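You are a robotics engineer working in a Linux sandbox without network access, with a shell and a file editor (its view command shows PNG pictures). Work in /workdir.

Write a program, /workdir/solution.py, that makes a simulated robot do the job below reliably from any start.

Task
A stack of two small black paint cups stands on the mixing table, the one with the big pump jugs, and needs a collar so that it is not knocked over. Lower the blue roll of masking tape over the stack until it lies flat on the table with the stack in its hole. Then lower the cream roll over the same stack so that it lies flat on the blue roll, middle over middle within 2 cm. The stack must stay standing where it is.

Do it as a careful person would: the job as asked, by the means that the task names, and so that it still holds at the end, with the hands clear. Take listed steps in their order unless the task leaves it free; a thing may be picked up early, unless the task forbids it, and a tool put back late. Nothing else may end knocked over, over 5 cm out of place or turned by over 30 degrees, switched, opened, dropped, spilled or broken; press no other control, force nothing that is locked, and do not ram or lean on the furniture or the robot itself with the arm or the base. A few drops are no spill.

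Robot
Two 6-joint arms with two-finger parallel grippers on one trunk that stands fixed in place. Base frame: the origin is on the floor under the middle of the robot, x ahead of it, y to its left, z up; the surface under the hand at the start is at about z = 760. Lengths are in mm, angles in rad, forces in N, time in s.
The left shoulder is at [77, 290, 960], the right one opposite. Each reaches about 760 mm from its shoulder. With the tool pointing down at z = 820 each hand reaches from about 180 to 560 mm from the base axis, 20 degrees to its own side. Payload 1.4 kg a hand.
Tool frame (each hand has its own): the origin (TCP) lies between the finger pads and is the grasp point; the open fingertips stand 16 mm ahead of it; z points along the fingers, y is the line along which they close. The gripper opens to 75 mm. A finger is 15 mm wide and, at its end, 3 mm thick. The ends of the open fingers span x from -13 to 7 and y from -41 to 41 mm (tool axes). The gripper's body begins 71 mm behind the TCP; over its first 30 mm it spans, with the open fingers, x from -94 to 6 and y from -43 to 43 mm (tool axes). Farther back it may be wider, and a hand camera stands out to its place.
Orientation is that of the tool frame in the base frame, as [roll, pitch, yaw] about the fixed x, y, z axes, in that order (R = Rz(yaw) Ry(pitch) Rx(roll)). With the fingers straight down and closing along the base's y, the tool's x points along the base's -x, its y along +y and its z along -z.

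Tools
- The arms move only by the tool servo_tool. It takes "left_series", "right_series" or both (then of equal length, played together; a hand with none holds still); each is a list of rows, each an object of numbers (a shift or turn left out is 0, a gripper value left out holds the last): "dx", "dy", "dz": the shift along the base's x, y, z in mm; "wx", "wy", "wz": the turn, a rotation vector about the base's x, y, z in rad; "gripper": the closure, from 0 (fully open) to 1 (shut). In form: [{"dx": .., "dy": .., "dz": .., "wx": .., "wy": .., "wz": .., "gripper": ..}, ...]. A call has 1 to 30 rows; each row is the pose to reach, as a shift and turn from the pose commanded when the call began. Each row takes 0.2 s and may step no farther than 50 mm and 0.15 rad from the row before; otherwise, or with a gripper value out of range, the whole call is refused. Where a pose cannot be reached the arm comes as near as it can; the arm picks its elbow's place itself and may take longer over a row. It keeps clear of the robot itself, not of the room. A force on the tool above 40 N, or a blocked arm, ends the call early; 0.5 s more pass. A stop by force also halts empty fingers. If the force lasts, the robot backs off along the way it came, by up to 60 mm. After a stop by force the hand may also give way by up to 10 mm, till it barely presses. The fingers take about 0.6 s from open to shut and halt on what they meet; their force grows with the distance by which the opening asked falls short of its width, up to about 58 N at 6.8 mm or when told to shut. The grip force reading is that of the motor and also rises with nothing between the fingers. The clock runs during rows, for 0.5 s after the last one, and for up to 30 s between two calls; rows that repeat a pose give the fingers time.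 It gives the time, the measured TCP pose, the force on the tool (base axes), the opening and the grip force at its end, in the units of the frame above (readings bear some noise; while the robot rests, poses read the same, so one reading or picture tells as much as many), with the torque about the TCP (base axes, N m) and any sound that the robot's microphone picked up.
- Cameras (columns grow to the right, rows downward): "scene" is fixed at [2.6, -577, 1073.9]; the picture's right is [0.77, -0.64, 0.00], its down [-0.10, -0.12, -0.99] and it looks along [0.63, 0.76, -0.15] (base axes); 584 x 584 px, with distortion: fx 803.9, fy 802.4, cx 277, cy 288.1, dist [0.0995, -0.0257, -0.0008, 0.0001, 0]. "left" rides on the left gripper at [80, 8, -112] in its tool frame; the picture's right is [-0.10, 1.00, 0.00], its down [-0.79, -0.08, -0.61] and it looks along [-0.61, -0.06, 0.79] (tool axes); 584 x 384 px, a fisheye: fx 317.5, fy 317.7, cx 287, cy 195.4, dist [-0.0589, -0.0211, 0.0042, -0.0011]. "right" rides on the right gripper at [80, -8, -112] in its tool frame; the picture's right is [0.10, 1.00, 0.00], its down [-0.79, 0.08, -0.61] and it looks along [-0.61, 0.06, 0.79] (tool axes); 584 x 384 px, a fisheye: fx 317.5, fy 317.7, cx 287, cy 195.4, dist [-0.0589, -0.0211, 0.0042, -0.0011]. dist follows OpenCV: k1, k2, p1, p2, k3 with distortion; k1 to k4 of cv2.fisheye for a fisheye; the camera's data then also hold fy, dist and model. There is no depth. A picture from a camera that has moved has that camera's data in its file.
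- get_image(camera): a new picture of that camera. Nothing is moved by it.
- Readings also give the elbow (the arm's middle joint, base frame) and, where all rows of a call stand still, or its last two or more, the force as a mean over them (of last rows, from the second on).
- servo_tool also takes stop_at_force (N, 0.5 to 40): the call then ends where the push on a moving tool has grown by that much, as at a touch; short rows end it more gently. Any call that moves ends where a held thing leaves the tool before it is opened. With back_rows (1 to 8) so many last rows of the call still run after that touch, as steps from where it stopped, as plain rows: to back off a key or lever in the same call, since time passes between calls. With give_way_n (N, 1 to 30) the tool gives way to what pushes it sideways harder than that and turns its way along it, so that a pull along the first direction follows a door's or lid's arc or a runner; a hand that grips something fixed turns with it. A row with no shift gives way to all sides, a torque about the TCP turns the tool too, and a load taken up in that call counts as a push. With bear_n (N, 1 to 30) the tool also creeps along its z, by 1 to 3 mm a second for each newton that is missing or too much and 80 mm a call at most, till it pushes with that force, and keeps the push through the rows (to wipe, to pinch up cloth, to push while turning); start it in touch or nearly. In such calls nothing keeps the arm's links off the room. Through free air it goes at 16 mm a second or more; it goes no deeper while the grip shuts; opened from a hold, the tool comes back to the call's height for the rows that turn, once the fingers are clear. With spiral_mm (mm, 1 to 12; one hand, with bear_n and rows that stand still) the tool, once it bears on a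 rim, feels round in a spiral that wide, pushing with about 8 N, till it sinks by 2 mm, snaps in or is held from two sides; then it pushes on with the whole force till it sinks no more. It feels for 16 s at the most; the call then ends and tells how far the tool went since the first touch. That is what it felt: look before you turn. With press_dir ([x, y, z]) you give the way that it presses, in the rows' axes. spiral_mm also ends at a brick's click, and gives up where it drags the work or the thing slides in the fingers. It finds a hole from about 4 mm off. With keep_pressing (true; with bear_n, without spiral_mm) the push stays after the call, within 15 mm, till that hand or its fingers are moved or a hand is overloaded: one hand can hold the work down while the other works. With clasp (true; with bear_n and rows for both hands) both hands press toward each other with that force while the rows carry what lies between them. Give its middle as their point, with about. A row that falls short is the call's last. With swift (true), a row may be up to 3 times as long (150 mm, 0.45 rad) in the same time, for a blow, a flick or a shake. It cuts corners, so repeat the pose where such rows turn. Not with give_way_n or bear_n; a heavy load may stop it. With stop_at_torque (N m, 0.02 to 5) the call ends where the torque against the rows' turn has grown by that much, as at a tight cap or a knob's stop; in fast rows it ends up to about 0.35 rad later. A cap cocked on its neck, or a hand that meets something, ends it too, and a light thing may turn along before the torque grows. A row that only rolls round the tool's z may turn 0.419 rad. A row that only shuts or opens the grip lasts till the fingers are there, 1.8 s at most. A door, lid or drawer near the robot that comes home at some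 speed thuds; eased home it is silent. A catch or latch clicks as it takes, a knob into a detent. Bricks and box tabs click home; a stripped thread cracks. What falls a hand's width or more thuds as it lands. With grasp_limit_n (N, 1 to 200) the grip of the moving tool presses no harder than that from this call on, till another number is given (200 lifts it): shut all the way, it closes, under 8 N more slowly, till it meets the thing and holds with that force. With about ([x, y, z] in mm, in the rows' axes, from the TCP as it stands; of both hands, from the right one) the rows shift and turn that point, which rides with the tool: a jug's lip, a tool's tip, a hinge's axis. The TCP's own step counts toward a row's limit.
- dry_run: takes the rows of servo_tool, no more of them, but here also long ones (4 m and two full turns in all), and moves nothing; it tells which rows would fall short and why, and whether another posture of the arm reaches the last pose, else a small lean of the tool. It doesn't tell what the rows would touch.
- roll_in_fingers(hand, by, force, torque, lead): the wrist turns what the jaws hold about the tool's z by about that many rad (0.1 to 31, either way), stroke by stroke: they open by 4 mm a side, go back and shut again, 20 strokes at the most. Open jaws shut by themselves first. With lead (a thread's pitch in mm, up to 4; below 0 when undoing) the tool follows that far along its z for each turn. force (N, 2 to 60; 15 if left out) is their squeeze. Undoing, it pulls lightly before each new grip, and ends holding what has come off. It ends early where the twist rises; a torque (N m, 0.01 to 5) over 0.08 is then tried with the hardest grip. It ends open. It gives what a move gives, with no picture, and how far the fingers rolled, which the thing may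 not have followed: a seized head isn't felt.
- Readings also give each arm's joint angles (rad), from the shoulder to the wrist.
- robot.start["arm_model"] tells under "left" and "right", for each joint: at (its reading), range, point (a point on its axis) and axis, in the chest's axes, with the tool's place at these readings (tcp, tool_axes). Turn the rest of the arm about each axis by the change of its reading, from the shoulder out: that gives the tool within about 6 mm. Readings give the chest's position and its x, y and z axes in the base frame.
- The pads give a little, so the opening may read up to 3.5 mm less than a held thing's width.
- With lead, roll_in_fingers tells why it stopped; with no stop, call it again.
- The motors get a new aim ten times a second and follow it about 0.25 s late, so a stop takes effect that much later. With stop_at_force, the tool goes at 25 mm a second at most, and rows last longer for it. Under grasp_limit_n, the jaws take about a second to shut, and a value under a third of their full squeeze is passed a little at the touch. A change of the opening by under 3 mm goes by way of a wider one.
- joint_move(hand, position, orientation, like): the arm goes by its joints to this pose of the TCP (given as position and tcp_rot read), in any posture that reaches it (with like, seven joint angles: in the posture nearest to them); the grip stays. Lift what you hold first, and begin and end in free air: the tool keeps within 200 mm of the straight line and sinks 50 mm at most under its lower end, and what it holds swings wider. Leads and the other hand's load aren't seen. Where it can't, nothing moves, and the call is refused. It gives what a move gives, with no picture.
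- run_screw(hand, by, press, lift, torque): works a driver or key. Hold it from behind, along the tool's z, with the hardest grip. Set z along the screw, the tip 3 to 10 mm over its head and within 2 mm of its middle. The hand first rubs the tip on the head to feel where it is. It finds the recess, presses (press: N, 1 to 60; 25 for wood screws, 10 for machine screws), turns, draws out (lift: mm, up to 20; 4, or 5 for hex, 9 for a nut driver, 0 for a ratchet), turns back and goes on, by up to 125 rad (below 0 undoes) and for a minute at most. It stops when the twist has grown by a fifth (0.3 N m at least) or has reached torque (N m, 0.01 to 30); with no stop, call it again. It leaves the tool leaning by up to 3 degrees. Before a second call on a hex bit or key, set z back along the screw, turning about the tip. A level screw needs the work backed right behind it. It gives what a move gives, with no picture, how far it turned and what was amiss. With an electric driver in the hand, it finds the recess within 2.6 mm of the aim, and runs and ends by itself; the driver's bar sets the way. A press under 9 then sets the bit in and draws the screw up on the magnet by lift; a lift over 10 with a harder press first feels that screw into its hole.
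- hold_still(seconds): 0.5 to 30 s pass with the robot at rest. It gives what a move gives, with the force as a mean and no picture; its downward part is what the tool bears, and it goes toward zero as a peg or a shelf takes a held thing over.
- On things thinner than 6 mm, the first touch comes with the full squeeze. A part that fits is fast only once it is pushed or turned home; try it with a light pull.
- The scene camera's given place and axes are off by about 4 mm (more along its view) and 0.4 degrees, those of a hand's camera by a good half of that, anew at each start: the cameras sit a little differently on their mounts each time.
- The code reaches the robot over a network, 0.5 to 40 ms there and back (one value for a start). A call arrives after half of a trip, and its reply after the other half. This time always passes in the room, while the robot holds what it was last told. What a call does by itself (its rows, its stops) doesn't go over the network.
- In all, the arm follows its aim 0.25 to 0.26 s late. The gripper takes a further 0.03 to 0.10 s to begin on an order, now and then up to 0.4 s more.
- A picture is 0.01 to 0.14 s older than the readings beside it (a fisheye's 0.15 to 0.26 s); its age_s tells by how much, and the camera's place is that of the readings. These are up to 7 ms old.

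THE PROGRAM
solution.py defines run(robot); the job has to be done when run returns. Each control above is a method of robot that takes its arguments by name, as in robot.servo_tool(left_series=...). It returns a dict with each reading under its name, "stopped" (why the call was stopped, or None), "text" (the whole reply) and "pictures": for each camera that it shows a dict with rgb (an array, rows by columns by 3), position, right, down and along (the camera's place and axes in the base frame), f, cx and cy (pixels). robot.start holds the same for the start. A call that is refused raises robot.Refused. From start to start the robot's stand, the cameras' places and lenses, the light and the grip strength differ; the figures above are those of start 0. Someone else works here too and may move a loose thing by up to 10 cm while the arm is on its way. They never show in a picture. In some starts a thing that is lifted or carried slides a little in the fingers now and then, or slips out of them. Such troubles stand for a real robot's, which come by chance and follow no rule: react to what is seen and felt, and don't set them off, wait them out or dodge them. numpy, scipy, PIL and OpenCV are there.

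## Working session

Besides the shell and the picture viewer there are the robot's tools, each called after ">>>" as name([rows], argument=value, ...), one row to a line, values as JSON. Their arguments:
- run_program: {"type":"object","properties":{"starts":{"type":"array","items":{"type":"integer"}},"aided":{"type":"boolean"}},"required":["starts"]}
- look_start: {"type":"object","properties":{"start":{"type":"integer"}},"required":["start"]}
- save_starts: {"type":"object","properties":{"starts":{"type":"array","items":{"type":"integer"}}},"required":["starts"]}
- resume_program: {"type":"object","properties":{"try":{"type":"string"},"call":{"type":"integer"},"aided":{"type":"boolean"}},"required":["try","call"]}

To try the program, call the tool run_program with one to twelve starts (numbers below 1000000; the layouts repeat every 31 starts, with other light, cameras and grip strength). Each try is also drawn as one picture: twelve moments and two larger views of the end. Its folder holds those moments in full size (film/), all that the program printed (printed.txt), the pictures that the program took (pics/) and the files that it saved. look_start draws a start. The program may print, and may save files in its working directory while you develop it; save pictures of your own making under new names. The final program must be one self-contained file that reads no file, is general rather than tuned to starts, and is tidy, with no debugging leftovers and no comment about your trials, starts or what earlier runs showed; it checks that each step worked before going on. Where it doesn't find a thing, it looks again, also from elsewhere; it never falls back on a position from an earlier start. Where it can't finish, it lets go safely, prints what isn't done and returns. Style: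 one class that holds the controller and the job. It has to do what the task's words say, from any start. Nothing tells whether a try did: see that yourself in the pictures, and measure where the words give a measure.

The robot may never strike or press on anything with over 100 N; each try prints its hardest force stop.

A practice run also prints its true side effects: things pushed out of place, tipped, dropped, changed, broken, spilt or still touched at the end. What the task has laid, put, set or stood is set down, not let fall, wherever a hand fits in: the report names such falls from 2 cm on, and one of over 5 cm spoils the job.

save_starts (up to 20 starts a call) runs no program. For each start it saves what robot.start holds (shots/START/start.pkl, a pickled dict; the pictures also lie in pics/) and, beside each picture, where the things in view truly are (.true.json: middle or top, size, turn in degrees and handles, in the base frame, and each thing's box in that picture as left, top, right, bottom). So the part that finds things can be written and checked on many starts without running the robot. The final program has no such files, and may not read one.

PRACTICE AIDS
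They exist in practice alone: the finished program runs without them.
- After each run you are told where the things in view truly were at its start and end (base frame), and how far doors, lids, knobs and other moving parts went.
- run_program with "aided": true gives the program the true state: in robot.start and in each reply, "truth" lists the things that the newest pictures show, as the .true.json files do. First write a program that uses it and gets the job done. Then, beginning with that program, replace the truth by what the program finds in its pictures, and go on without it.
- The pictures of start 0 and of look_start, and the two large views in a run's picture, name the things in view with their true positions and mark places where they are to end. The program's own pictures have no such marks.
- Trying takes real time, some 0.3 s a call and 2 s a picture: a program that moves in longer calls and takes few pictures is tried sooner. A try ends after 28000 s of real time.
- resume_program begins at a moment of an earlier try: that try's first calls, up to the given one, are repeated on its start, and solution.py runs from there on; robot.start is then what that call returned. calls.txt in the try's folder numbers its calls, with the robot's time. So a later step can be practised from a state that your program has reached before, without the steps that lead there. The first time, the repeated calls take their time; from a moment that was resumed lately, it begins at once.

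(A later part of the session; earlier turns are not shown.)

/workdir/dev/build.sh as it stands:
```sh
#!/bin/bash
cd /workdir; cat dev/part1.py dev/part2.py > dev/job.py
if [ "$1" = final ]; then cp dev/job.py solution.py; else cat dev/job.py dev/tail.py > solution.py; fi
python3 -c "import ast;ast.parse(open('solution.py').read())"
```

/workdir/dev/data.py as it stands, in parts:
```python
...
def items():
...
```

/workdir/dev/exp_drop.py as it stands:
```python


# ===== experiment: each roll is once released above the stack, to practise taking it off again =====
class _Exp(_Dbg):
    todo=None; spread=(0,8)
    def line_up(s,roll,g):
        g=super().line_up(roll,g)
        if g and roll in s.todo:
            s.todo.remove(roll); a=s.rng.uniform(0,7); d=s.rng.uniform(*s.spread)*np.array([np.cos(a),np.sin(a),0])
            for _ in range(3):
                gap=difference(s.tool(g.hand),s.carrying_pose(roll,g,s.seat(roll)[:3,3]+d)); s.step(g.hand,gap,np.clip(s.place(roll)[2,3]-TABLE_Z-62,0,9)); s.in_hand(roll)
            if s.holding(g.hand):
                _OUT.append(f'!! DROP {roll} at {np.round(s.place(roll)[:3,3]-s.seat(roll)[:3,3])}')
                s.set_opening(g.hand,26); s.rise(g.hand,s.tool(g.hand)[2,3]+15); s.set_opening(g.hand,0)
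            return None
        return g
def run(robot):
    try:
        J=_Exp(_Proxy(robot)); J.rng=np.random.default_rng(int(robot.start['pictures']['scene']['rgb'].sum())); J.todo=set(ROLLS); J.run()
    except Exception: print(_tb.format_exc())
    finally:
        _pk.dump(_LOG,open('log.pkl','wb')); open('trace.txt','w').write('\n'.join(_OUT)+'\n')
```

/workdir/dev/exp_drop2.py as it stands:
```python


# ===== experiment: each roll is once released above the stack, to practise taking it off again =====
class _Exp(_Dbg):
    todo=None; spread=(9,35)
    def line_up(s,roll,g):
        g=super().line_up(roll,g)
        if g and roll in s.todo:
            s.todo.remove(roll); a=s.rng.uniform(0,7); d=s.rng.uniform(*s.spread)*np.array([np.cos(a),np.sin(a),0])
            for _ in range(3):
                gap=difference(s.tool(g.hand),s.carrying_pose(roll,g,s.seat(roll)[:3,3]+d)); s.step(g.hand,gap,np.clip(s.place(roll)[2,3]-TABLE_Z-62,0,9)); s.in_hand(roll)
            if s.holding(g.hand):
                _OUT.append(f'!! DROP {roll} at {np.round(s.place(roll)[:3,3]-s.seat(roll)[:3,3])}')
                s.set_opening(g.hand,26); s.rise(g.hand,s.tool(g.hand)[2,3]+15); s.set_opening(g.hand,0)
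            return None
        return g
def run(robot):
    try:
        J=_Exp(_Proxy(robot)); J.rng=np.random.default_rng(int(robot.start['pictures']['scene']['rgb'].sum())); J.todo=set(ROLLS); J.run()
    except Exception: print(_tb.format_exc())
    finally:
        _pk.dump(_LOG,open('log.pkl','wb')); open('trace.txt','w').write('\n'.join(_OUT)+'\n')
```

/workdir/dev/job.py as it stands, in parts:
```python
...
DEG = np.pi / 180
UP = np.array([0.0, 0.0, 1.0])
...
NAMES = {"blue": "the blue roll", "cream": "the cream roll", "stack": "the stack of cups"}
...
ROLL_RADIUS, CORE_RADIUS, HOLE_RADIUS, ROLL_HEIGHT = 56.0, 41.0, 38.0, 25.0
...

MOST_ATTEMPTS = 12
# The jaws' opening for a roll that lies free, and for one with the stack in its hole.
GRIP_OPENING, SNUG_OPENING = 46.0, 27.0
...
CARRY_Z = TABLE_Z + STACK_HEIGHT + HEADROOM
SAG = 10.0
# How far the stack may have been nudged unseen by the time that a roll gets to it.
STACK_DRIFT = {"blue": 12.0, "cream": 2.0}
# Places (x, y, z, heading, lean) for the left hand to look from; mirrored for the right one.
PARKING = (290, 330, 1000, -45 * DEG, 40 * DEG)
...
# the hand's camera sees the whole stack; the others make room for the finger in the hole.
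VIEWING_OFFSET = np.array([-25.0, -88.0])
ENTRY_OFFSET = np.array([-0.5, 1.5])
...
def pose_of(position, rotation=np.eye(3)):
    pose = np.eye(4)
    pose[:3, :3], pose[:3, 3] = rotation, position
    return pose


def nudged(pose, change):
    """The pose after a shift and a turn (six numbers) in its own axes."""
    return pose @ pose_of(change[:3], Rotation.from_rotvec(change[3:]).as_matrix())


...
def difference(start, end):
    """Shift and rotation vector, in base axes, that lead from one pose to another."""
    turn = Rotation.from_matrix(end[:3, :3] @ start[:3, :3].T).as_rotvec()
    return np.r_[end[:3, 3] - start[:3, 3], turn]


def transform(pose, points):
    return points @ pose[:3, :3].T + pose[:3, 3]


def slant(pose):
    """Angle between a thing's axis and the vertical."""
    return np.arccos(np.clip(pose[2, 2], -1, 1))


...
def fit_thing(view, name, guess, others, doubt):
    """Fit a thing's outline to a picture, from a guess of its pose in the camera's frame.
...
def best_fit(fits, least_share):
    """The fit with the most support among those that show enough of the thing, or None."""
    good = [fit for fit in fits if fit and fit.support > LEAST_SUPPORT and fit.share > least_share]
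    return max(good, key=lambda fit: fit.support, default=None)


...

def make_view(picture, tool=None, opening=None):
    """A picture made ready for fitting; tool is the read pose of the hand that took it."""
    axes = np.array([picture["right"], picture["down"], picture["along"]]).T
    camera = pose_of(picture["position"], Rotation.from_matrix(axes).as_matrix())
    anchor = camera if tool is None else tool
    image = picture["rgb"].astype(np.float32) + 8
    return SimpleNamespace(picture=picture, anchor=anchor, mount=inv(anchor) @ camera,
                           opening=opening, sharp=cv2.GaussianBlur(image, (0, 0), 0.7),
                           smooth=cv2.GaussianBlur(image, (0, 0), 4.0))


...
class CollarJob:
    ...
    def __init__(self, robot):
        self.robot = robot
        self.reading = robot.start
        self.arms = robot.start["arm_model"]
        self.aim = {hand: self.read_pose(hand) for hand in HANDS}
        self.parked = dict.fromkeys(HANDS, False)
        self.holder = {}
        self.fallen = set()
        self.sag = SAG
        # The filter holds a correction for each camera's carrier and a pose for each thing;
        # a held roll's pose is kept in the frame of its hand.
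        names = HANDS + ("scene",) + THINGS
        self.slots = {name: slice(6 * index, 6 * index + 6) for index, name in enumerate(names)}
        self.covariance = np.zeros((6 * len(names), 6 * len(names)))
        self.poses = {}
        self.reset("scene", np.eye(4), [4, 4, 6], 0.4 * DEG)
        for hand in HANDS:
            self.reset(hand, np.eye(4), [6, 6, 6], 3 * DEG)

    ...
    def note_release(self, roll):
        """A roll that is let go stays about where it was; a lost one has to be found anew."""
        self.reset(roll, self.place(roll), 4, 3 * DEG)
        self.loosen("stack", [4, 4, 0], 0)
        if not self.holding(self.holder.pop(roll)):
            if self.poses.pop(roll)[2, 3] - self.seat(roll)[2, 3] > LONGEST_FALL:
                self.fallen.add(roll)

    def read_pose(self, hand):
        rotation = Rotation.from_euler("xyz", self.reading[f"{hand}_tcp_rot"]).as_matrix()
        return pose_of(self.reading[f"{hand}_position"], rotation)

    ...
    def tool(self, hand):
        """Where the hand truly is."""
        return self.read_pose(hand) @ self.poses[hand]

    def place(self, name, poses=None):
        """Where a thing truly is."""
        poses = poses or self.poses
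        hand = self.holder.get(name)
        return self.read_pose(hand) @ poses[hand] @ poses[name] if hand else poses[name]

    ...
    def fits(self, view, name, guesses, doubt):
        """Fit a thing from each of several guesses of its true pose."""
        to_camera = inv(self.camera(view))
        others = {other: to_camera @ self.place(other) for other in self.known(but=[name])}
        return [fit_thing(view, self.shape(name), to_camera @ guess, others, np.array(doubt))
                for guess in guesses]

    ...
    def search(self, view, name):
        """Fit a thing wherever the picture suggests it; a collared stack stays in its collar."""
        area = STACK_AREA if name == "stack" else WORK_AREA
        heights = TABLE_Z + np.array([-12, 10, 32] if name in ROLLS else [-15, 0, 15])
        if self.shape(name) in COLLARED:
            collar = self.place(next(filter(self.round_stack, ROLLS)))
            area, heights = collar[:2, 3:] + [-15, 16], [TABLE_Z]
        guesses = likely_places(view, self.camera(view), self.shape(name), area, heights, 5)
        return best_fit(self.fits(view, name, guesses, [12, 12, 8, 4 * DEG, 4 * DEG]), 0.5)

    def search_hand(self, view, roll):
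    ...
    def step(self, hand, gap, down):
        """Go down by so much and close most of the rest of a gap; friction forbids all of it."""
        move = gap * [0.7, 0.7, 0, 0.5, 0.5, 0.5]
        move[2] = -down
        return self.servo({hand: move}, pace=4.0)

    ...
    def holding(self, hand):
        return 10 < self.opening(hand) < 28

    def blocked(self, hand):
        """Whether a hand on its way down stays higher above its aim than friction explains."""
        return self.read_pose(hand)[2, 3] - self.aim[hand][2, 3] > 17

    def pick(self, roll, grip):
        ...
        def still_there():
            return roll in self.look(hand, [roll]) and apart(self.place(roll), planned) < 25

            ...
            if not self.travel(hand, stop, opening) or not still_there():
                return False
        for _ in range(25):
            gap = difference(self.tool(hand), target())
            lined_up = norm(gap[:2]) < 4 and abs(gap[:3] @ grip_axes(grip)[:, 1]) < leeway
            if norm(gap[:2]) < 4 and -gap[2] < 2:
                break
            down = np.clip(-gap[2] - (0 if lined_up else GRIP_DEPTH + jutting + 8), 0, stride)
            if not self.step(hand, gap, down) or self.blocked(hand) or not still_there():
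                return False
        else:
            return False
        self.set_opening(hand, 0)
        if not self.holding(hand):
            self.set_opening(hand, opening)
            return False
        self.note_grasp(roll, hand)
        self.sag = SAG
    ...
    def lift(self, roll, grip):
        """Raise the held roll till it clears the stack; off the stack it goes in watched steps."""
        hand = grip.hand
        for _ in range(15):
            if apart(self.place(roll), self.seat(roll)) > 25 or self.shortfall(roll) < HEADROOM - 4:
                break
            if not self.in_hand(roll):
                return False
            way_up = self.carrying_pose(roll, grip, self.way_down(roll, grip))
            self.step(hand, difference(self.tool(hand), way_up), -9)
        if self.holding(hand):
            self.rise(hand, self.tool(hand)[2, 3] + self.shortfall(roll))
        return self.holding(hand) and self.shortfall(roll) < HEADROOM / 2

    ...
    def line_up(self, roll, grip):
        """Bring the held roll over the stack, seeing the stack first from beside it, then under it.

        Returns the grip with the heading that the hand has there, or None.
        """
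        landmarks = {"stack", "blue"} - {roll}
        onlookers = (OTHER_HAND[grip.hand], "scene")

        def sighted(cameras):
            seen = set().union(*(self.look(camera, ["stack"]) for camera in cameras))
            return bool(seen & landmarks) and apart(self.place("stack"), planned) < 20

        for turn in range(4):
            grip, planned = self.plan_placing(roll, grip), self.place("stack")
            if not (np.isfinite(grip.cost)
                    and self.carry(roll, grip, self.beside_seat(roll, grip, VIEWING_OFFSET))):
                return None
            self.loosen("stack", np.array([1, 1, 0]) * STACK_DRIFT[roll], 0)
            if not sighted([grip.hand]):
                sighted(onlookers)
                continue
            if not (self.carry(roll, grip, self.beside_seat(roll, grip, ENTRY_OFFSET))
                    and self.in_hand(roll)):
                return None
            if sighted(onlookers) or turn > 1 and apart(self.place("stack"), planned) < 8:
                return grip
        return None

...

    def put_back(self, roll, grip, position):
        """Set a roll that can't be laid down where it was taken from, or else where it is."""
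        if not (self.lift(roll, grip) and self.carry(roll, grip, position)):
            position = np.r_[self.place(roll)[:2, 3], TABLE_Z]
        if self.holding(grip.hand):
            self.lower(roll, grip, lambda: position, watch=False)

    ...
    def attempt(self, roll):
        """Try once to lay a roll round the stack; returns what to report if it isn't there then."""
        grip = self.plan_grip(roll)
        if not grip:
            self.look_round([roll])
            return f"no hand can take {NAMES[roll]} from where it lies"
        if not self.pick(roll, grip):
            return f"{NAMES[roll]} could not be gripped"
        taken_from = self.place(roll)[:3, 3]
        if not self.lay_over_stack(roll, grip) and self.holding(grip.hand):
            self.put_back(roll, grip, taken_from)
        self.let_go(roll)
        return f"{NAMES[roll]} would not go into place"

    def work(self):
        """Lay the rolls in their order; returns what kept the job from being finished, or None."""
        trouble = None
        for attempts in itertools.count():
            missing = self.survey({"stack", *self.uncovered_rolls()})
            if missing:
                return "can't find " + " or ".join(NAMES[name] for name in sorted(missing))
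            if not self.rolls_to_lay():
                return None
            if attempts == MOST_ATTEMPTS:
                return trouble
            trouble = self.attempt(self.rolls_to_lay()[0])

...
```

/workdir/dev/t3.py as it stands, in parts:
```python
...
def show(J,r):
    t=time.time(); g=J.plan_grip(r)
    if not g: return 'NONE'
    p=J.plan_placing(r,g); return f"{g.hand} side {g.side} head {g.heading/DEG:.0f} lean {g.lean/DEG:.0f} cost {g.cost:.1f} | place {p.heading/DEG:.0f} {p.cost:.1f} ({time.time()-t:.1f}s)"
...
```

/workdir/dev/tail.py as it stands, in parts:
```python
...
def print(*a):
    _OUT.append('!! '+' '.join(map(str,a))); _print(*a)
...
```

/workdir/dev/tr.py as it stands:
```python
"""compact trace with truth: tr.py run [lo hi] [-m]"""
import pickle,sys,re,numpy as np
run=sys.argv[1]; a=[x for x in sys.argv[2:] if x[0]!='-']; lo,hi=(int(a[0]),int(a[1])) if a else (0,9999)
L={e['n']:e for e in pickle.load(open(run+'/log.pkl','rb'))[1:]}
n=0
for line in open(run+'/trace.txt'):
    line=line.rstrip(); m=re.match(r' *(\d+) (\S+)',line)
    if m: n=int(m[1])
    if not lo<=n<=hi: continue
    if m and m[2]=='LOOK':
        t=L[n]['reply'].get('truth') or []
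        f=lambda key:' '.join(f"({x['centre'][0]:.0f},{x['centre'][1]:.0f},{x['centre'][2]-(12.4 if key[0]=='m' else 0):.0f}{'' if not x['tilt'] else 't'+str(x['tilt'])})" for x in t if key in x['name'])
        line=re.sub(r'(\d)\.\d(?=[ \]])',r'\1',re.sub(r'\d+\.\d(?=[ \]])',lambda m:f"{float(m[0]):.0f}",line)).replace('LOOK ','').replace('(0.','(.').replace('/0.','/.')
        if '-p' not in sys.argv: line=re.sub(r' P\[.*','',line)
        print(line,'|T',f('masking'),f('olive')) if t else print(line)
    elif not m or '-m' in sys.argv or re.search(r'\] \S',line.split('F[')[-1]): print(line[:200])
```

View /workdir/runs/034_start7/film.png

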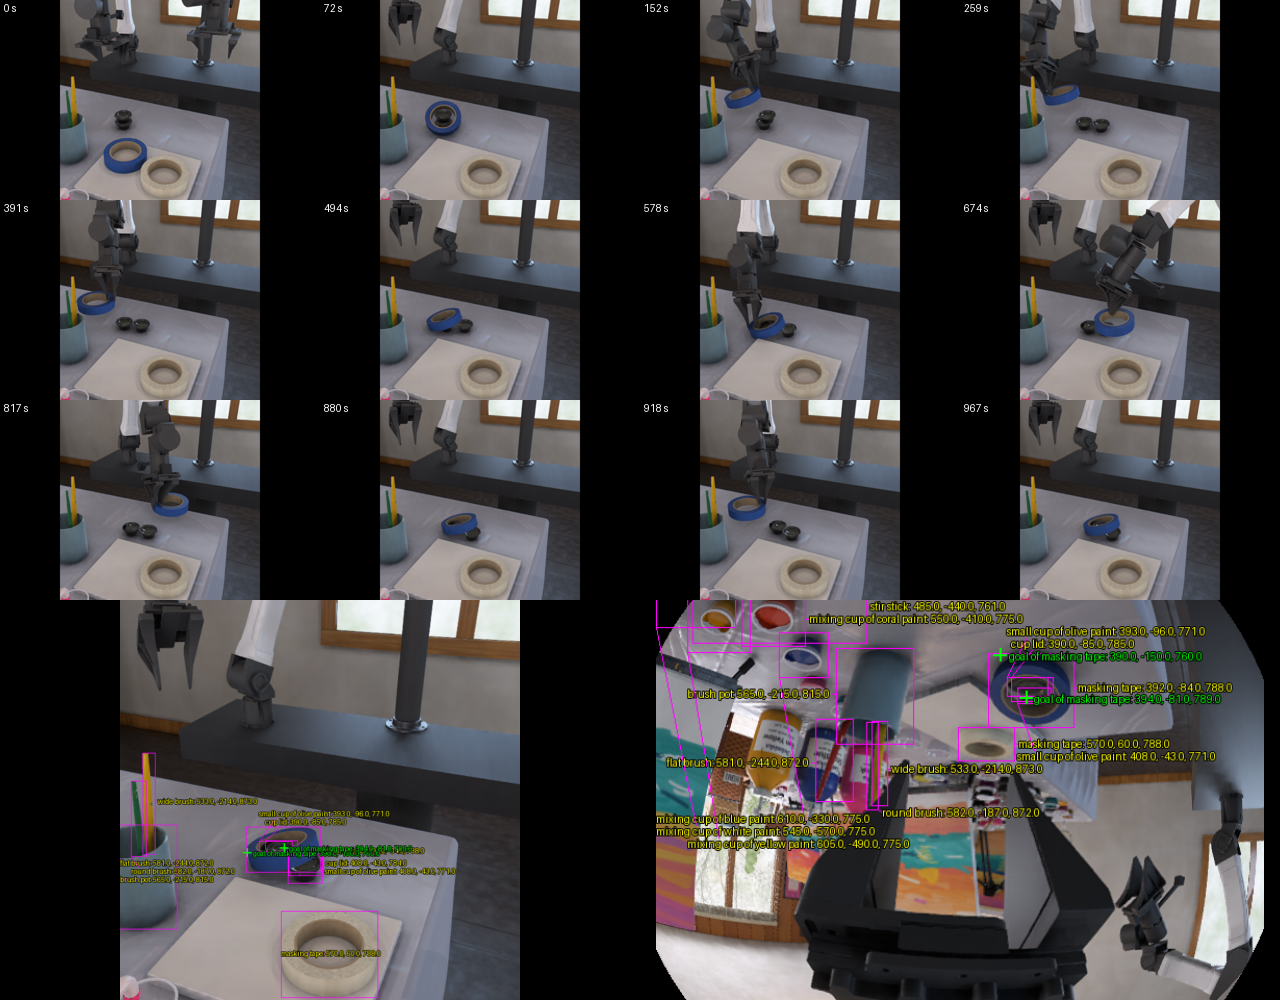

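```bash
cd /workdir && python3 dev/tr.py runs/034_start6 150 200 | cut -c1-200 | head -20; python3 - <<'E'
import pickle,numpy as np
from PIL import Image
L=pickle.load(open('runs/034_start6/log.pkl','rb'))
ims=[]
E=[e for e in L if e['kind']=='get_image' and e['n']>156]
for e in E[:9]:
    fs=[f for f in e['fits'] if f['name']=='cream']
    out=[]
    for f in fs:
        g=(e['cam']@f['guess'])[:3,3]
        if f['fit']:
            p=e['cam']@f['fit']['pose']; out.append(f"{np.round(g).astype(int)}>{np.round(p[:3,3]).astype(int)}t{np.degrees(np.arccos(p[2,2])):.0f} {f['fit']['support']:.2f}")
    print(e['n'],e['camera'],' '.join(out[:4]))
sheet=Image.new('RGB',(1168,384))
for i,e in enumerate([e for e in E if e['camera']!='scene'][3:5]): sheet.paste(Image.fromarray(e['reply']['pictures'][e['camera']]['rgb']),(584*i,0))
sheet.save('dev/show.png')
E
```

```text
150 scene B[421 -103 760]0.5d(.85/.62) C*[426 -95 847]0.8d(.66/1.00) S[428 -99 760](.68/1.00) |T (431,-103,760) (435,-96,847t1) (437,-99,796) (432,-97,771)
LINEUP head -47 cost 5.7
152 left B[421 -103 760]0.5d(.91/.51) C*[438 -88 836]1.4d(.83/.84) s[427 -99 760](.55/.58) |T (431,-103,760) (447,-90,836t1) (437,-99,796) (432,-97,771)
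154 left B[421 -103 760]0.5d(.90/.48) C*[449 -89 830]0.1d(.85/.84) S[428 -98 760](.59/.63) |T (431,-103,760) (459,-89,830t1) (437,-99,796) (432,-97,771)
156 left B[421 -103 760]0.5d(.94/.51) C*[450 -86 823]0.3d(.84/.84) S[428 -98 760](.70/.54) |T (431,-103,760) (460,-87,824t1) (437,-99,796) (432,-97,771)
!! DROP cream at [23. 12. 38.]
163 left B[421 -103 760]0.3d(.62/.39) s[428 -98 760](.29/.96) |T (426,-104,760) (460,-88,791t37) (440,-98,796) (432,-97,771)
165 scene b[421 -103 760]0.3d(.22/.62) S[430 -98 760](.89/1.00) |T (426,-104,760) (460,-88,791t37) (440,-98,796) (432,-97,771)
166 left b[421 -103 760]0.4d(.49/1.00) s[430 -98 760](.17/1.00) |T (426,-104,760) (460,-88,791t37) (440,-98,796) (432,-97,771)
167 right B[419 -103 759]0.3d(.87/.79) s[430 -98 760](.53/1.00) |T (426,-104,760) (460,-88,791t37) (440,-98,796) (432,-97,771)
169 left b[419 -103 759]0.3d(.54/.98) s[430 -98 760](.29/.97) |T (426,-104,760) (460,-88,791t37) (440,-98,796) (432,-97,771)
172 right B[419 -102 759]0.3d(.76/.80) s[430 -97 760](.31/1.00) |T (426,-104,760) (460,-88,791t37) (440,-98,796) (432,-97,771)
175 left b[419 -102 759]0.3d(.56/.93) s[430 -97 760](.73/.41) |T (426,-104,760) (460,-88,791t37) (440,-98,796) (432,-97,771)
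178 right B[420 -102 759]0.3d(.72/.78) s[430 -97 760](.32/1.00) |T (426,-104,760) (460,-88,791t37) (440,-98,796) (432,-97,771)
181 left b[420 -102 759]0.3d(.85/.49) s[430 -97 760](.39/.58) |T (426,-104,760) (460,-88,791t37) (440,-98,796) (432,-97,771)
184 right B[420 -102 759]0.2d(.78/.80) s[430 -97 760](.39/1.00) |T (426,-104,760) (460,-88,791t37) (440,-98,796) (432,-97,771)
187 left b[420 -102 759]0.2d(.37/.30) s[430 -97 760](.39/1.00) |T (426,-104,760) (460,-88,791t37) (440,-98,796) (432,-97,771)
190 right B[420 -102 759]0.2d(.69/.88) s[430 -97 760](.48/.94) |T (426,-104,760) (460,-88,791t37) (440,-98,796) (432,-97,771)
!! Not done: laying the cream roll (can't find the cream roll).
163 left [ 480 -125  748]>[ 491 -136  745]t5 0.22 [ 479 -170  748]>[ 477 -168  750]t5 0.14 [ 529 -276  792]>[ 534 -281  789]t6 0.18 [ 455 -125  770]>[ 460 -130  769]t3 0.10
165 scene [ 235 -140  748]>[ 234 -135  749]t2 0.15 [ 365 -120  792]>[ 368 -119  793]t1 0.15 [365 240 792]>[352 248 789]t4 0.23 [320 -95 748]>[335 -95 757]t3 0.24
166 left [ 434 -316  827]>[ 442 -313  829]t8 0.30 [ 412 -259  842]>[ 415 -262  842]t6 0.27 [ 391 -197  857]>[ 398 -192  855]t4 0.33 [ 412 -239  840]>[ 414 -237  844]t6 0.31
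167 right [ 490 -365  748]>[ 490 -364  753]t1 0.10 [ 735 -105  792]>[ 737 -114  789]t3 0.17 [735 -35 770]>[733 -31 771]t0 0.03 [ 610 -245  792]>[ 605 -247  796]t8 0.20
169 left [ 510 -180  770]>[ 509 -188  767]t9 0.21 [ 535 -210  748]>[ 535 -228  745]t7 0.23 [ 485 -155  792]>[ 479 -161  794]t12 0.18 [ 535 -155  748]>[ 537 -161  751]t4 0.18
172 right [ 531 -355  792]>[ 537 -362  789]t7 0.17 [ 655 -229  769]>[ 662 -235  769]t5 0.21
175 left [ 470 -160  770]>[ 473 -177  764]t14 0.39 [ 460 -105  792]>[ 462 -121  783]t14 0.27 [ 465 -120  792]>[ 467 -116  795]t5 0.26 [ 485 -205  748]>[ 480 -213  748]t13 0.46
178 right [ 660 -101  791]>[ 657 -108  785]t1 0.05 [700 -71 747]>[700 -71 747]t0 0.00 [ 435 -100  791]>[ 434 -104  790]t2 0.17 [675 -91 769]>[675 -92 768]t0 0.03
181 left [ 545 -260  748]>[ 549 -255  746]t3 0.48 [ 525 -215  770]>[ 520 -206  767]t8 0.48 [415 -65 792]>[419 -70 799]t5 0.16 [ 430 -100  770]>[ 432 -103  777]t7 0.23
```

View /workdir/dev/show.png

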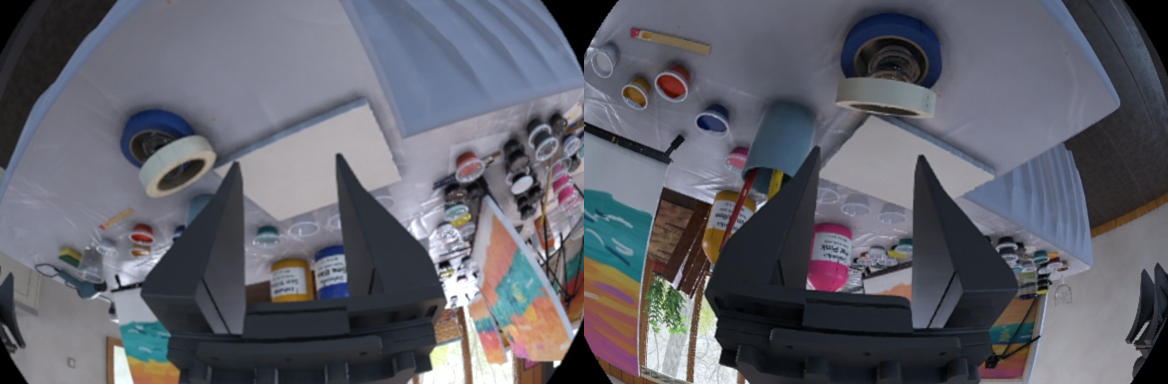

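```bash
cd /workdir && python3 - <<'E'
def sub(path, old, new):
    s=open(path).read(); assert s.count(old)==1,(path,old,s.count(old)); open(path,'w').write(s.replace(old,new))
p1,p2='dev/part1.py','dev/part2.py'
sub(p1,'MOST_ATTEMPTS = 12\n','MOST_ATTEMPTS, MOST_PUT_BACKS = 12, 2\n')
sub(p1,'VIEWING_OFFSET = np.array([-25.0, -88.0])','VIEWING_OFFSET = np.array([-25.0, -104.0])')
sub(p1,'''def make_view(''','''def leaning_places(stack):
    """Poses of a roll that leans on the stack with its edge on the table."""
    tilt = 35 * DEG
    leaning = [nudged(pose_of([out, 0, ROLL_RADIUS * np.sin(tilt)]), [0, 0, 0, 0, tilt, 0])
               for out in (10, 35)]
    return [nudged(stack, [0, 0, 0, 0, 0, around * DEG]) @ pose
            for around in range(0, 360, 30) for pose in leaning]


def make_view(''')
sub(p2,'''        self.fallen = set()
''','''        self.fallen = set()
        self.homes = {}
        self.put_backs = 0
''')
sub(p2,'''        if not self.holding(self.holder.pop(roll)):
''','''        if not self.holding(self.holder.pop(roll)):
            print(f"{NAMES[roll].capitalize()} slipped out of the fingers.")
''')
sub(p2,'''        return best_fit(self.fits(view, name, guesses, [12, 12, 8, 4 * DEG, 4 * DEG]), 0.5)
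''','''        fit = best_fit(self.fits(view, name, guesses, [12, 12, 8, 4 * DEG, 4 * DEG]), 0.5)
        if not fit and name in self.fallen:
            guesses = leaning_places(self.place("stack"))
            fit = best_fit(self.fits(view, name, guesses, [12, 12, 8, 10 * DEG, 10 * DEG]), 0.5)
        return fit
''')
sub(p2,'''    def blocked(self, hand):
        """Whether a hand on its way down stays higher above its aim than friction explains."""
        return self.read_pose(hand)[2, 3] - self.aim[hand][2, 3] > 17
''','''    def lag(self, hand):
        """How far a hand stays above its aim."""
        return self.read_pose(hand)[2, 3] - self.aim[hand][2, 3]
''')
sub(p2,'''            if not self.step(hand, gap, down) or self.blocked(hand) or not still_there():
''','''            if not self.step(hand, gap, down) or self.lag(hand) > BLOCKED_LAG or not still_there():
''')
sub(p1,'''SAG = 10.0
''','''SAG = 10.0
# On its way down a hand stays this far above its aim only where it has met something.
BLOCKED_LAG = 17.0
''')
sub(p2,'''            self.step(hand, difference(self.tool(hand), way_up), -9)
''','''            self.step(hand, difference(self.tool(hand), way_up), -9 - max(self.lag(hand), 0))
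''')
sub(p2,'''            if not sighted([grip.hand]):
                sighted(onlookers)
                continue
''','''            if not (sighted([grip.hand]) or sighted(onlookers) and turn > 1):
                continue
''')
sub(p2,'''    def put_back(self, roll, grip, position):
        """Set a roll that can't be laid down where it was taken from, or else where it is."""
''','''    def put_back(self, roll, grip):
        """Set a roll that can't be laid down where it first lay, or else where it is."""
        position = self.homes[roll]
        self.put_backs += 1
''')
sub(p2,'''        taken_from = self.place(roll)[:3, 3]
''','''        self.homes.setdefault(roll, self.place(roll)[:3, 3])
''')
sub(p2,'self.put_back(roll, grip, taken_from)','self.put_back(roll, grip)')
sub(p2,'if attempts == MOST_ATTEMPTS:','if attempts == MOST_ATTEMPTS or self.put_backs == MOST_PUT_BACKS:')
E
dev/build.sh && awk 'length>100{print FILENAME": "FNR}' dev/job.py
cat > dev/t29.py <<'E'
import pickle,sys,time,numpy as np
sys.path.insert(0,'dev')
from job import *
L=pickle.load(open('runs/034_start6/log.pkl','rb'))
for e in [e for e in L if e['kind']=='get_image' and e['n']>156]:
    c=e['camera']; pic=e['reply']['pictures'][c]
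    v=make_view(pic) if c=='scene' else make_view(pic,e['anchor'],e['opening'])
    T=inv(e['cam']); others={n:T@p for n,p in e['places'].items()}; t=time.process_time()
    f=best_fit([fit_thing(v,'cream',T@g,others,np.array([12,12,8,10*DEG,10*DEG])) for g in leaning_places(e['places']['stack'])],0.5)
    if f: p=e['cam']@f.pose; print(e['n'],c,np.round(transform(p,12.4*UP)),round(slant(p)/DEG),f'{f.support:.2f}/{f.share:.2f}',f'{time.process_time()-t:.1f}s')
    else: print(e['n'],c,None)
E
python3 dev/t29.py
```

```text
163 left [455. -86. 804.] 37 0.79/0.86 1.8s
165 scene [453. -88. 804.] 39 0.78/0.96 1.8s
166 left [447. -74. 798.] 36 0.83/1.00 1.5s
167 right [452. -87. 804.] 35 0.84/0.79 1.7s
169 left None
172 right [451. -88. 805.] 38 0.89/1.00 1.9s
175 left [460. -79. 818.] 36 0.75/1.00 1.6s
178 right [453. -89. 804.] 38 0.91/1.00 1.9s
181 left None
184 right [452. -88. 804.] 38 0.88/1.00 1.4s
187 left [445. -79. 806.] 37 0.77/0.79 1.5s
190 right [453. -87. 803.] 39 0.86/1.00 1.7s
```

```bash
cd /workdir && sed 's/spread=(0,8)/spread=(9,35)/; s/J.todo=set(ROLLS);/J.todo=set(ROLLS); J.spread=(35,90) if robot.start["truth"] and any(x["name"]=="brush pot" and x["centre"][0]<600 and x["centre"][1]>-190 for x in robot.start["truth"]) else (9,35);/' dev/exp_drop.py > dev/exp_drop2.py && dev/build.sh && cat dev/exp_drop2.py >> solution.py && python3 -c "import ast;ast.parse(open('/workdir/solution.py').read())"
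```

```text
(no output)
```

>>> run_program(starts=[6,7,22,24], aided=true)

```text
start 6: the program ran to its end; ended at 295 s after 218 calls; force stops 0; side effects: none; picture: runs/035_start6/film.png
truly, at the start (base frame, mm): masking tape middle [590.0, -10.0, 788.0], turned -90.0 degrees; mixing table top [665.0, -531.0, 760.0], turned -90.0 degrees; masking tape middle [620.0, 110.0, 788.0], turned -90.0 degrees; cup lid middle [440.0, -100.0, 809.0], turned -90.0 degrees; small cup of olive paint middle [440.0, -100.0, 796.0], turned -90.0 degrees; cup lid middle [440.0, -100.0, 784.0], turned -90.0 degrees; small cup of olive paint middle [440.0, -100.0, 771.0], turned -90.0 degrees; wide brush middle [583.0, -164.0, 873.0], turned -2.0 degrees; round brush middle [633.0, -137.0, 872.0], turned -122.0 degrees; flat brush middle [631.0, -194.0, 872.0], turned 119.0 degrees; brush pot middle [615.0, -165.0, 815.0], turned -90.0 degrees; stir stick middle [535.0, -390.0, 761.0], turned -88.0 degrees; small canvas middle [620.0, 50.0, 768.0], turned 0.0 degrees; mixing cup of coral paint middle [600.0, -360.0, 775.0], turned 67.0 degrees; mixing cup of blue paint middle [660.0, -280.0, 775.0], turned -12.0 degrees
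truly, at the end (base frame, mm): masking tape middle [432.0, -90.0, 772.0], turned -111.0 degrees; mixing table top [665.0, -531.0, 760.0], turned -90.0 degrees; masking tape middle [438.0, -106.0, 797.0], turned -62.0 degrees; cup lid middle [438.0, -103.0, 809.0], turned -95.0 degrees; small cup of olive paint middle [438.0, -103.0, 796.0], turned -95.0 degrees; stir stick middle [535.0, -390.0, 761.0], turned -88.0 degrees; wide brush middle [583.0, -164.0, 873.0], turned -2.0 degrees; mixing cup of coral paint middle [600.0, -360.0, 775.0], turned 67.0 degrees; flat brush middle [631.0, -194.0, 872.0], turned 119.0 degrees; brush pot middle [615.0, -165.0, 815.0], turned -90.0 degrees; round brush middle [633.0, -137.0, 872.0], turned -122.0 degrees; mixing cup of white paint middle [595.0, -520.0, 775.0], turned 179.0 degrees; mixing cup of blue paint middle [660.0, -280.0, 775.0], turned -12.0 degrees; mixing cup of yellow paint middle [655.0, -440.0, 775.0], turned -26.0 degrees
The blue roll slipped out of the fingers.
The cream roll slipped out of the fingers.
Done: both rolls lie flat round the stack.

start 7: the program ran to its end; ended at 549 s after 391 calls; force stops 0; side effects: none; picture: runs/035_start7/film.png
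truly, at the start (base frame, mm): masking tape middle [540.0, -60.0, 788.0], turned -90.0 degrees; mixing table top [615.0, -581.0, 760.0], turned -90.0 degrees; masking tape middle [570.0, 60.0, 788.0], turned -90.0 degrees; cup lid middle [390.0, -150.0, 809.0], turned -90.0 degrees; small cup of olive paint middle [390.0, -150.0, 796.0], turned -90.0 degrees; cup lid middle [390.0, -150.0, 784.0], turned -90.0 degrees; small cup of olive paint middle [390.0, -150.0, 771.0], turned -90.0 degrees; wide brush middle [533.0, -214.0, 873.0], turned -2.0 degrees; flat brush middle [581.0, -244.0, 872.0], turned 119.0 degrees; round brush middle [583.0, -187.0, 872.0], turned -122.0 degrees; brush pot middle [565.0, -215.0, 815.0], turned -90.0 degrees; stir stick middle [485.0, -440.0, 761.0], turned -88.0 degrees; mixing cup of coral paint middle [550.0, -410.0, 775.0], turned 67.0 degrees; mixing cup of blue paint middle [610.0, -330.0, 775.0], turned -12.0 degrees; small canvas middle [570.0, 0.0, 768.0], turned 0.0 degrees; cup lid middle [715.0, -180.0, 791.0], turned -167.0 degrees
truly, at the end (base frame, mm): masking tape middle [376.0, -130.0, 772.0], turned -47.0 degrees; mixing table top [615.0, -581.0, 760.0], turned -90.0 degrees; masking tape middle [367.0, -149.0, 797.0], turned -150.0 degrees; cup lid middle [365.0, -157.0, 809.0], turned -93.0 degrees; small cup of olive paint middle [365.0, -157.0, 796.0], turned -93.0 degrees; wide brush middle [533.0, -214.0, 873.0], turned -2.0 degrees; stir stick middle [485.0, -440.0, 761.0], turned -88.0 degrees; flat brush middle [581.0, -244.0, 872.0], turned 119.0 degrees; round brush middle [582.0, -187.0, 872.0], turned -122.0 degrees; mixing cup of coral paint middle [550.0, -410.0, 775.0], turned 67.0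 degrees; brush pot middle [565.0, -215.0, 815.0], turned -90.0 degrees; mixing cup of blue paint middle [610.0, -330.0, 775.0], turned -12.0 degrees; mixing cup of white paint middle [545.0, -570.0, 775.0], turned 179.0 degrees; mixing cup of yellow paint middle [605.0, -490.0, 775.0], turned -26.0 degrees; cup lid middle [674.0, 428.0, 822.0], turned 4.0 degrees; cup of black paint middle [674.0, 428.0, 806.0], turned 4.0 degrees
The blue roll slipped out of the fingers.
The blue roll slipped out of the fingers.
The blue roll slipped out of the fingers.
The cream roll slipped out of the fingers.
Not done: laying the blue roll and laying the cream roll (no hand can take the blue roll from where it lies).

start 22: the program ran to its end; ended at 287 s after 124 calls; force stops 0; side effects: masking tape was let fall 4 cm into its place; picture: runs/035_start22/film.png
truly, at the start (base frame, mm): masking tape middle [540.0, -10.0, 788.0], turned -90.0 degrees; mixing table top [615.0, -531.0, 760.0], turned -90.0 degrees; masking tape middle [570.0, 110.0, 788.0], turned -90.0 degrees; cup lid middle [390.0, -100.0, 809.0], turned -90.0 degrees; small cup of olive paint middle [390.0, -100.0, 796.0], turned -90.0 degrees; cup lid middle [390.0, -100.0, 784.0], turned -90.0 degrees; small cup of olive paint middle [390.0, -100.0, 771.0], turned -90.0 degrees; wide brush middle [533.0, -164.0, 873.0], turned -2.0 degrees; round brush middle [583.0, -137.0, 872.0], turned -122.0 degrees; flat brush middle [581.0, -194.0, 872.0], turned 119.0 degrees; brush pot middle [565.0, -165.0, 815.0], turned -90.0 degrees; small canvas middle [570.0, 50.0, 768.0], turned 0.0 degrees; stir stick middle [485.0, -390.0, 761.0], turned -88.0 degrees
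truly, at the end (base frame, mm): masking tape middle [460.0, -137.0, 796.0], turned -98.0 degrees; mixing table top [615.0, -531.0, 760.0], turned -90.0 degrees; masking tape middle [570.0, 110.0, 788.0], turned -90.0 degrees; stir stick middle [485.0, -390.0, 761.0], turned -88.0 degrees; cup lid middle [386.0, -98.0, 809.0], turned -89.0 degrees; wide brush middle [533.0, -164.0, 873.0], turned -2.0 degrees; small cup of olive paint middle [386.0, -98.0, 796.0], turned -89.0 degrees; cup lid middle [390.0, -100.0, 784.0], turned -90.0 degrees; small cup of olive paint middle [390.0, -100.0, 771.0], turned -90.0 degrees; flat brush middle [581.0, -194.0, 872.0], turned 119.0 degrees; mixing cup of coral paint middle [550.0, -360.0, 775.0], turned 67.0 degrees; round brush middle [583.0, -137.0, 872.0], turned -122.0 degrees; brush pot middle [565.0, -165.0, 815.0], turned -90.0 degrees; mixing cup of white paint middle [545.0, -520.0, 775.0], turned 179.0 degrees; mixing cup of blue paint middle [610.0, -280.0, 775.0], turned -12.0 degrees; mixing cup of yellow paint middle [605.0, -440.0, 775.0], turned -26.0 degrees
The blue roll slipped out of the fingers.
Not done: laying the blue roll and laying the cream roll (no hand can take the blue roll from where it lies).

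start 24: the program ran to its end; ended at 259 s after 174 calls; force stops 0; side effects: none; picture: runs/035_start24/film.png
truly, at the start (base frame, mm): masking tape middle [540.0, -10.0, 788.0], turned -90.0 degrees; mixing table top [615.0, -531.0, 760.0], turned -90.0 degrees; masking tape middle [570.0, 110.0, 788.0], turned -90.0 degrees; cup lid middle [390.0, -100.0, 809.0], turned -90.0 degrees; small cup of olive paint middle [390.0, -100.0, 796.0], turned -90.0 degrees; cup lid middle [390.0, -100.0, 784.0], turned -90.0 degrees; small cup of olive paint middle [390.0, -100.0, 771.0], turned -90.0 degrees; wide brush middle [533.0, -164.0, 873.0], turned -2.0 degrees; round brush middle [583.0, -137.0, 872.0], turned -122.0 degrees; flat brush middle [581.0, -194.0, 872.0], turned 119.0 degrees; brush pot middle [565.0, -165.0, 815.0], turned -90.0 degrees; small canvas middle [570.0, 50.0, 768.0], turned 0.0 degrees; stir stick middle [485.0, -390.0, 761.0], turned -88.0 degrees; mixing cup of coral paint middle [550.0, -360.0, 775.0], turned 67.0 degrees; mixing cup of blue paint middle [610.0, -280.0, 775.0], turned -12.0 degrees
truly, at the end (base frame, mm): masking tape middle [388.0, -100.0, 772.0], turned -92.0 degrees; mixing table top [615.0, -531.0, 760.0], turned -90.0 degrees; masking tape middle [393.0, -101.0, 797.0], turned -152.0 degrees; cup lid middle [390.0, -104.0, 809.0], turned -89.0 degrees; stir stick middle [485.0, -390.0, 761.0], turned -88.0 degrees; small cup of olive paint middle [390.0, -104.0, 796.0], turned -89.0 degrees; wide brush middle [533.0, -164.0, 873.0], turned -2.0 degrees; flat brush middle [581.0, -194.0, 872.0], turned 119.0 degrees; mixing cup of coral paint middle [550.0, -360.0, 775.0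], turned 67.0 degrees; round brush middle [583.0, -137.0, 872.0], turned -122.0 degrees; brush pot middle [565.0, -165.0, 815.0], turned -90.0 degrees; mixing cup of white paint middle [545.0, -520.0, 775.0], turned 179.0 degrees; mixing cup of blue paint middle [610.0, -280.0, 775.0], turned -12.0 degrees; mixing cup of yellow paint middle [605.0, -440.0, 775.0], turned -26.0 degrees; water cup middle [550.0, -625.0, 803.0], turned -90.0 degrees
The blue roll slipped out of the fingers.
The cream roll slipped out of the fingers.
Done: both rolls lie flat round the stack.
```

```bash
cd /workdir && cat > dev/t30.py <<'E'
"""when do the cups move?"""
import pickle,sys,numpy as np
for run in sys.argv[1:]:
    L=pickle.load(open(run+'/log.pkl','rb')); out=[]; prev={}
    for e in L[1:]:
        if e['kind'] in('grasp','release'): out.append(f"[{e['kind'][0].upper()} {e['a'][0]}]"); continue
        if e['kind']!='get_image':
            if e['reply']['stopped']: out.append(f"[{e['n']} STOP {e['reply']['stopped'][-75:-42]}]")
            continue
        for x in e['reply'].get('truth') or []:
            if 'olive' in x['name']:
                k='top' if x['centre'][2]>785 else 'low'; c=np.array(x['centre'][:2])
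                if k in prev and np.linalg.norm(c-prev[k])>=2.5:
                    held=[f"{r[0]}*z{e['places'][r][2,3]:.0f}" for r in e['holder']]
                    out.append(f"{e['n']}:{k}{tuple(int(v) for v in c)}{held or ''}"); prev[k]=c
                prev.setdefault(k,c)
    print('==',run,' '.join(out))
E
python3 dev/t30.py runs/035_start* runs/034_start{4,9,10,12}
```

```text
== runs/035_start22 [G blue] [R blue] 36:top(386, -98)
== runs/035_start24 [G blue] [R blue] 35:top(389, -104) [G blue] [R blue] [G cream] [R cream] [G cream] [R cream]
== runs/035_start6 [G blue] [R blue] [G blue] [R blue] [G cream] [R cream] [G cream] 176:top(438, -98)['c*z797'] 176:low(438, -96)['c*z797'] 178:top(438, -103)['c*z793'] [R cream]
== runs/035_start7 [G blue] [21 STOP ): the held thing left the tool; ] [R blue] 24:top(385, -151) 24:low(381, -155) [G blue] [R blue] 89:top(388, -150) 115:low(383, -153) [G blue] [R blue] [139 STOP ): the held thing left the tool; ] [G blue] 160:top(386, -159)['b*z845'] [R blue] 206:top(385, -162) 206:low(382, -156) [G cream] [R cream] 261:top(387, -165) 279:top(380, -163) 279:low(378, -153) 295:top(377, -166) 297:top(377, -163) 297:low(378, -148) 301:top(368, -161) 301:low(377, -144) [G cream] 325:top(365, -161)['c*z793'] 327:top(365, -157)['c*z795'] 327:low(377, -139)['c*z795'] [R cream]
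== runs/034_start4 [G blue] [R blue] [G blue] [R blue] [G cream] [R cream] [G cream] 174:low(390, -143)['c*z801'] 174:top(391, -128)['c*z801'] 176:top(391, -125)['c*z802'] 178:top(389, -130)['c*z805'] 178:low(390, -147)['c*z805'] 180:top(384, -130)['c*z805'] [R cream]
== runs/034_start9 [G blue] [R blue] [G blue] [R blue] [G cream] [R cream] [G cream] 182:top(440, -97)['c*z787'] [R cream]
== runs/034_start10 [G blue] [R blue] [G blue] [R blue] [G cream] [R cream] [G cream] 174:top(387, -145)['c*z794'] [R cream]
== runs/034_start12 [G blue] [R blue] 36:top(439, -91) 36:low(438, -98) [G blue] 70:low(436, -95)['b*z761'] [R blue] [G cream] [R cream] 159:top(437, -87) [G cream] [R cream]
```

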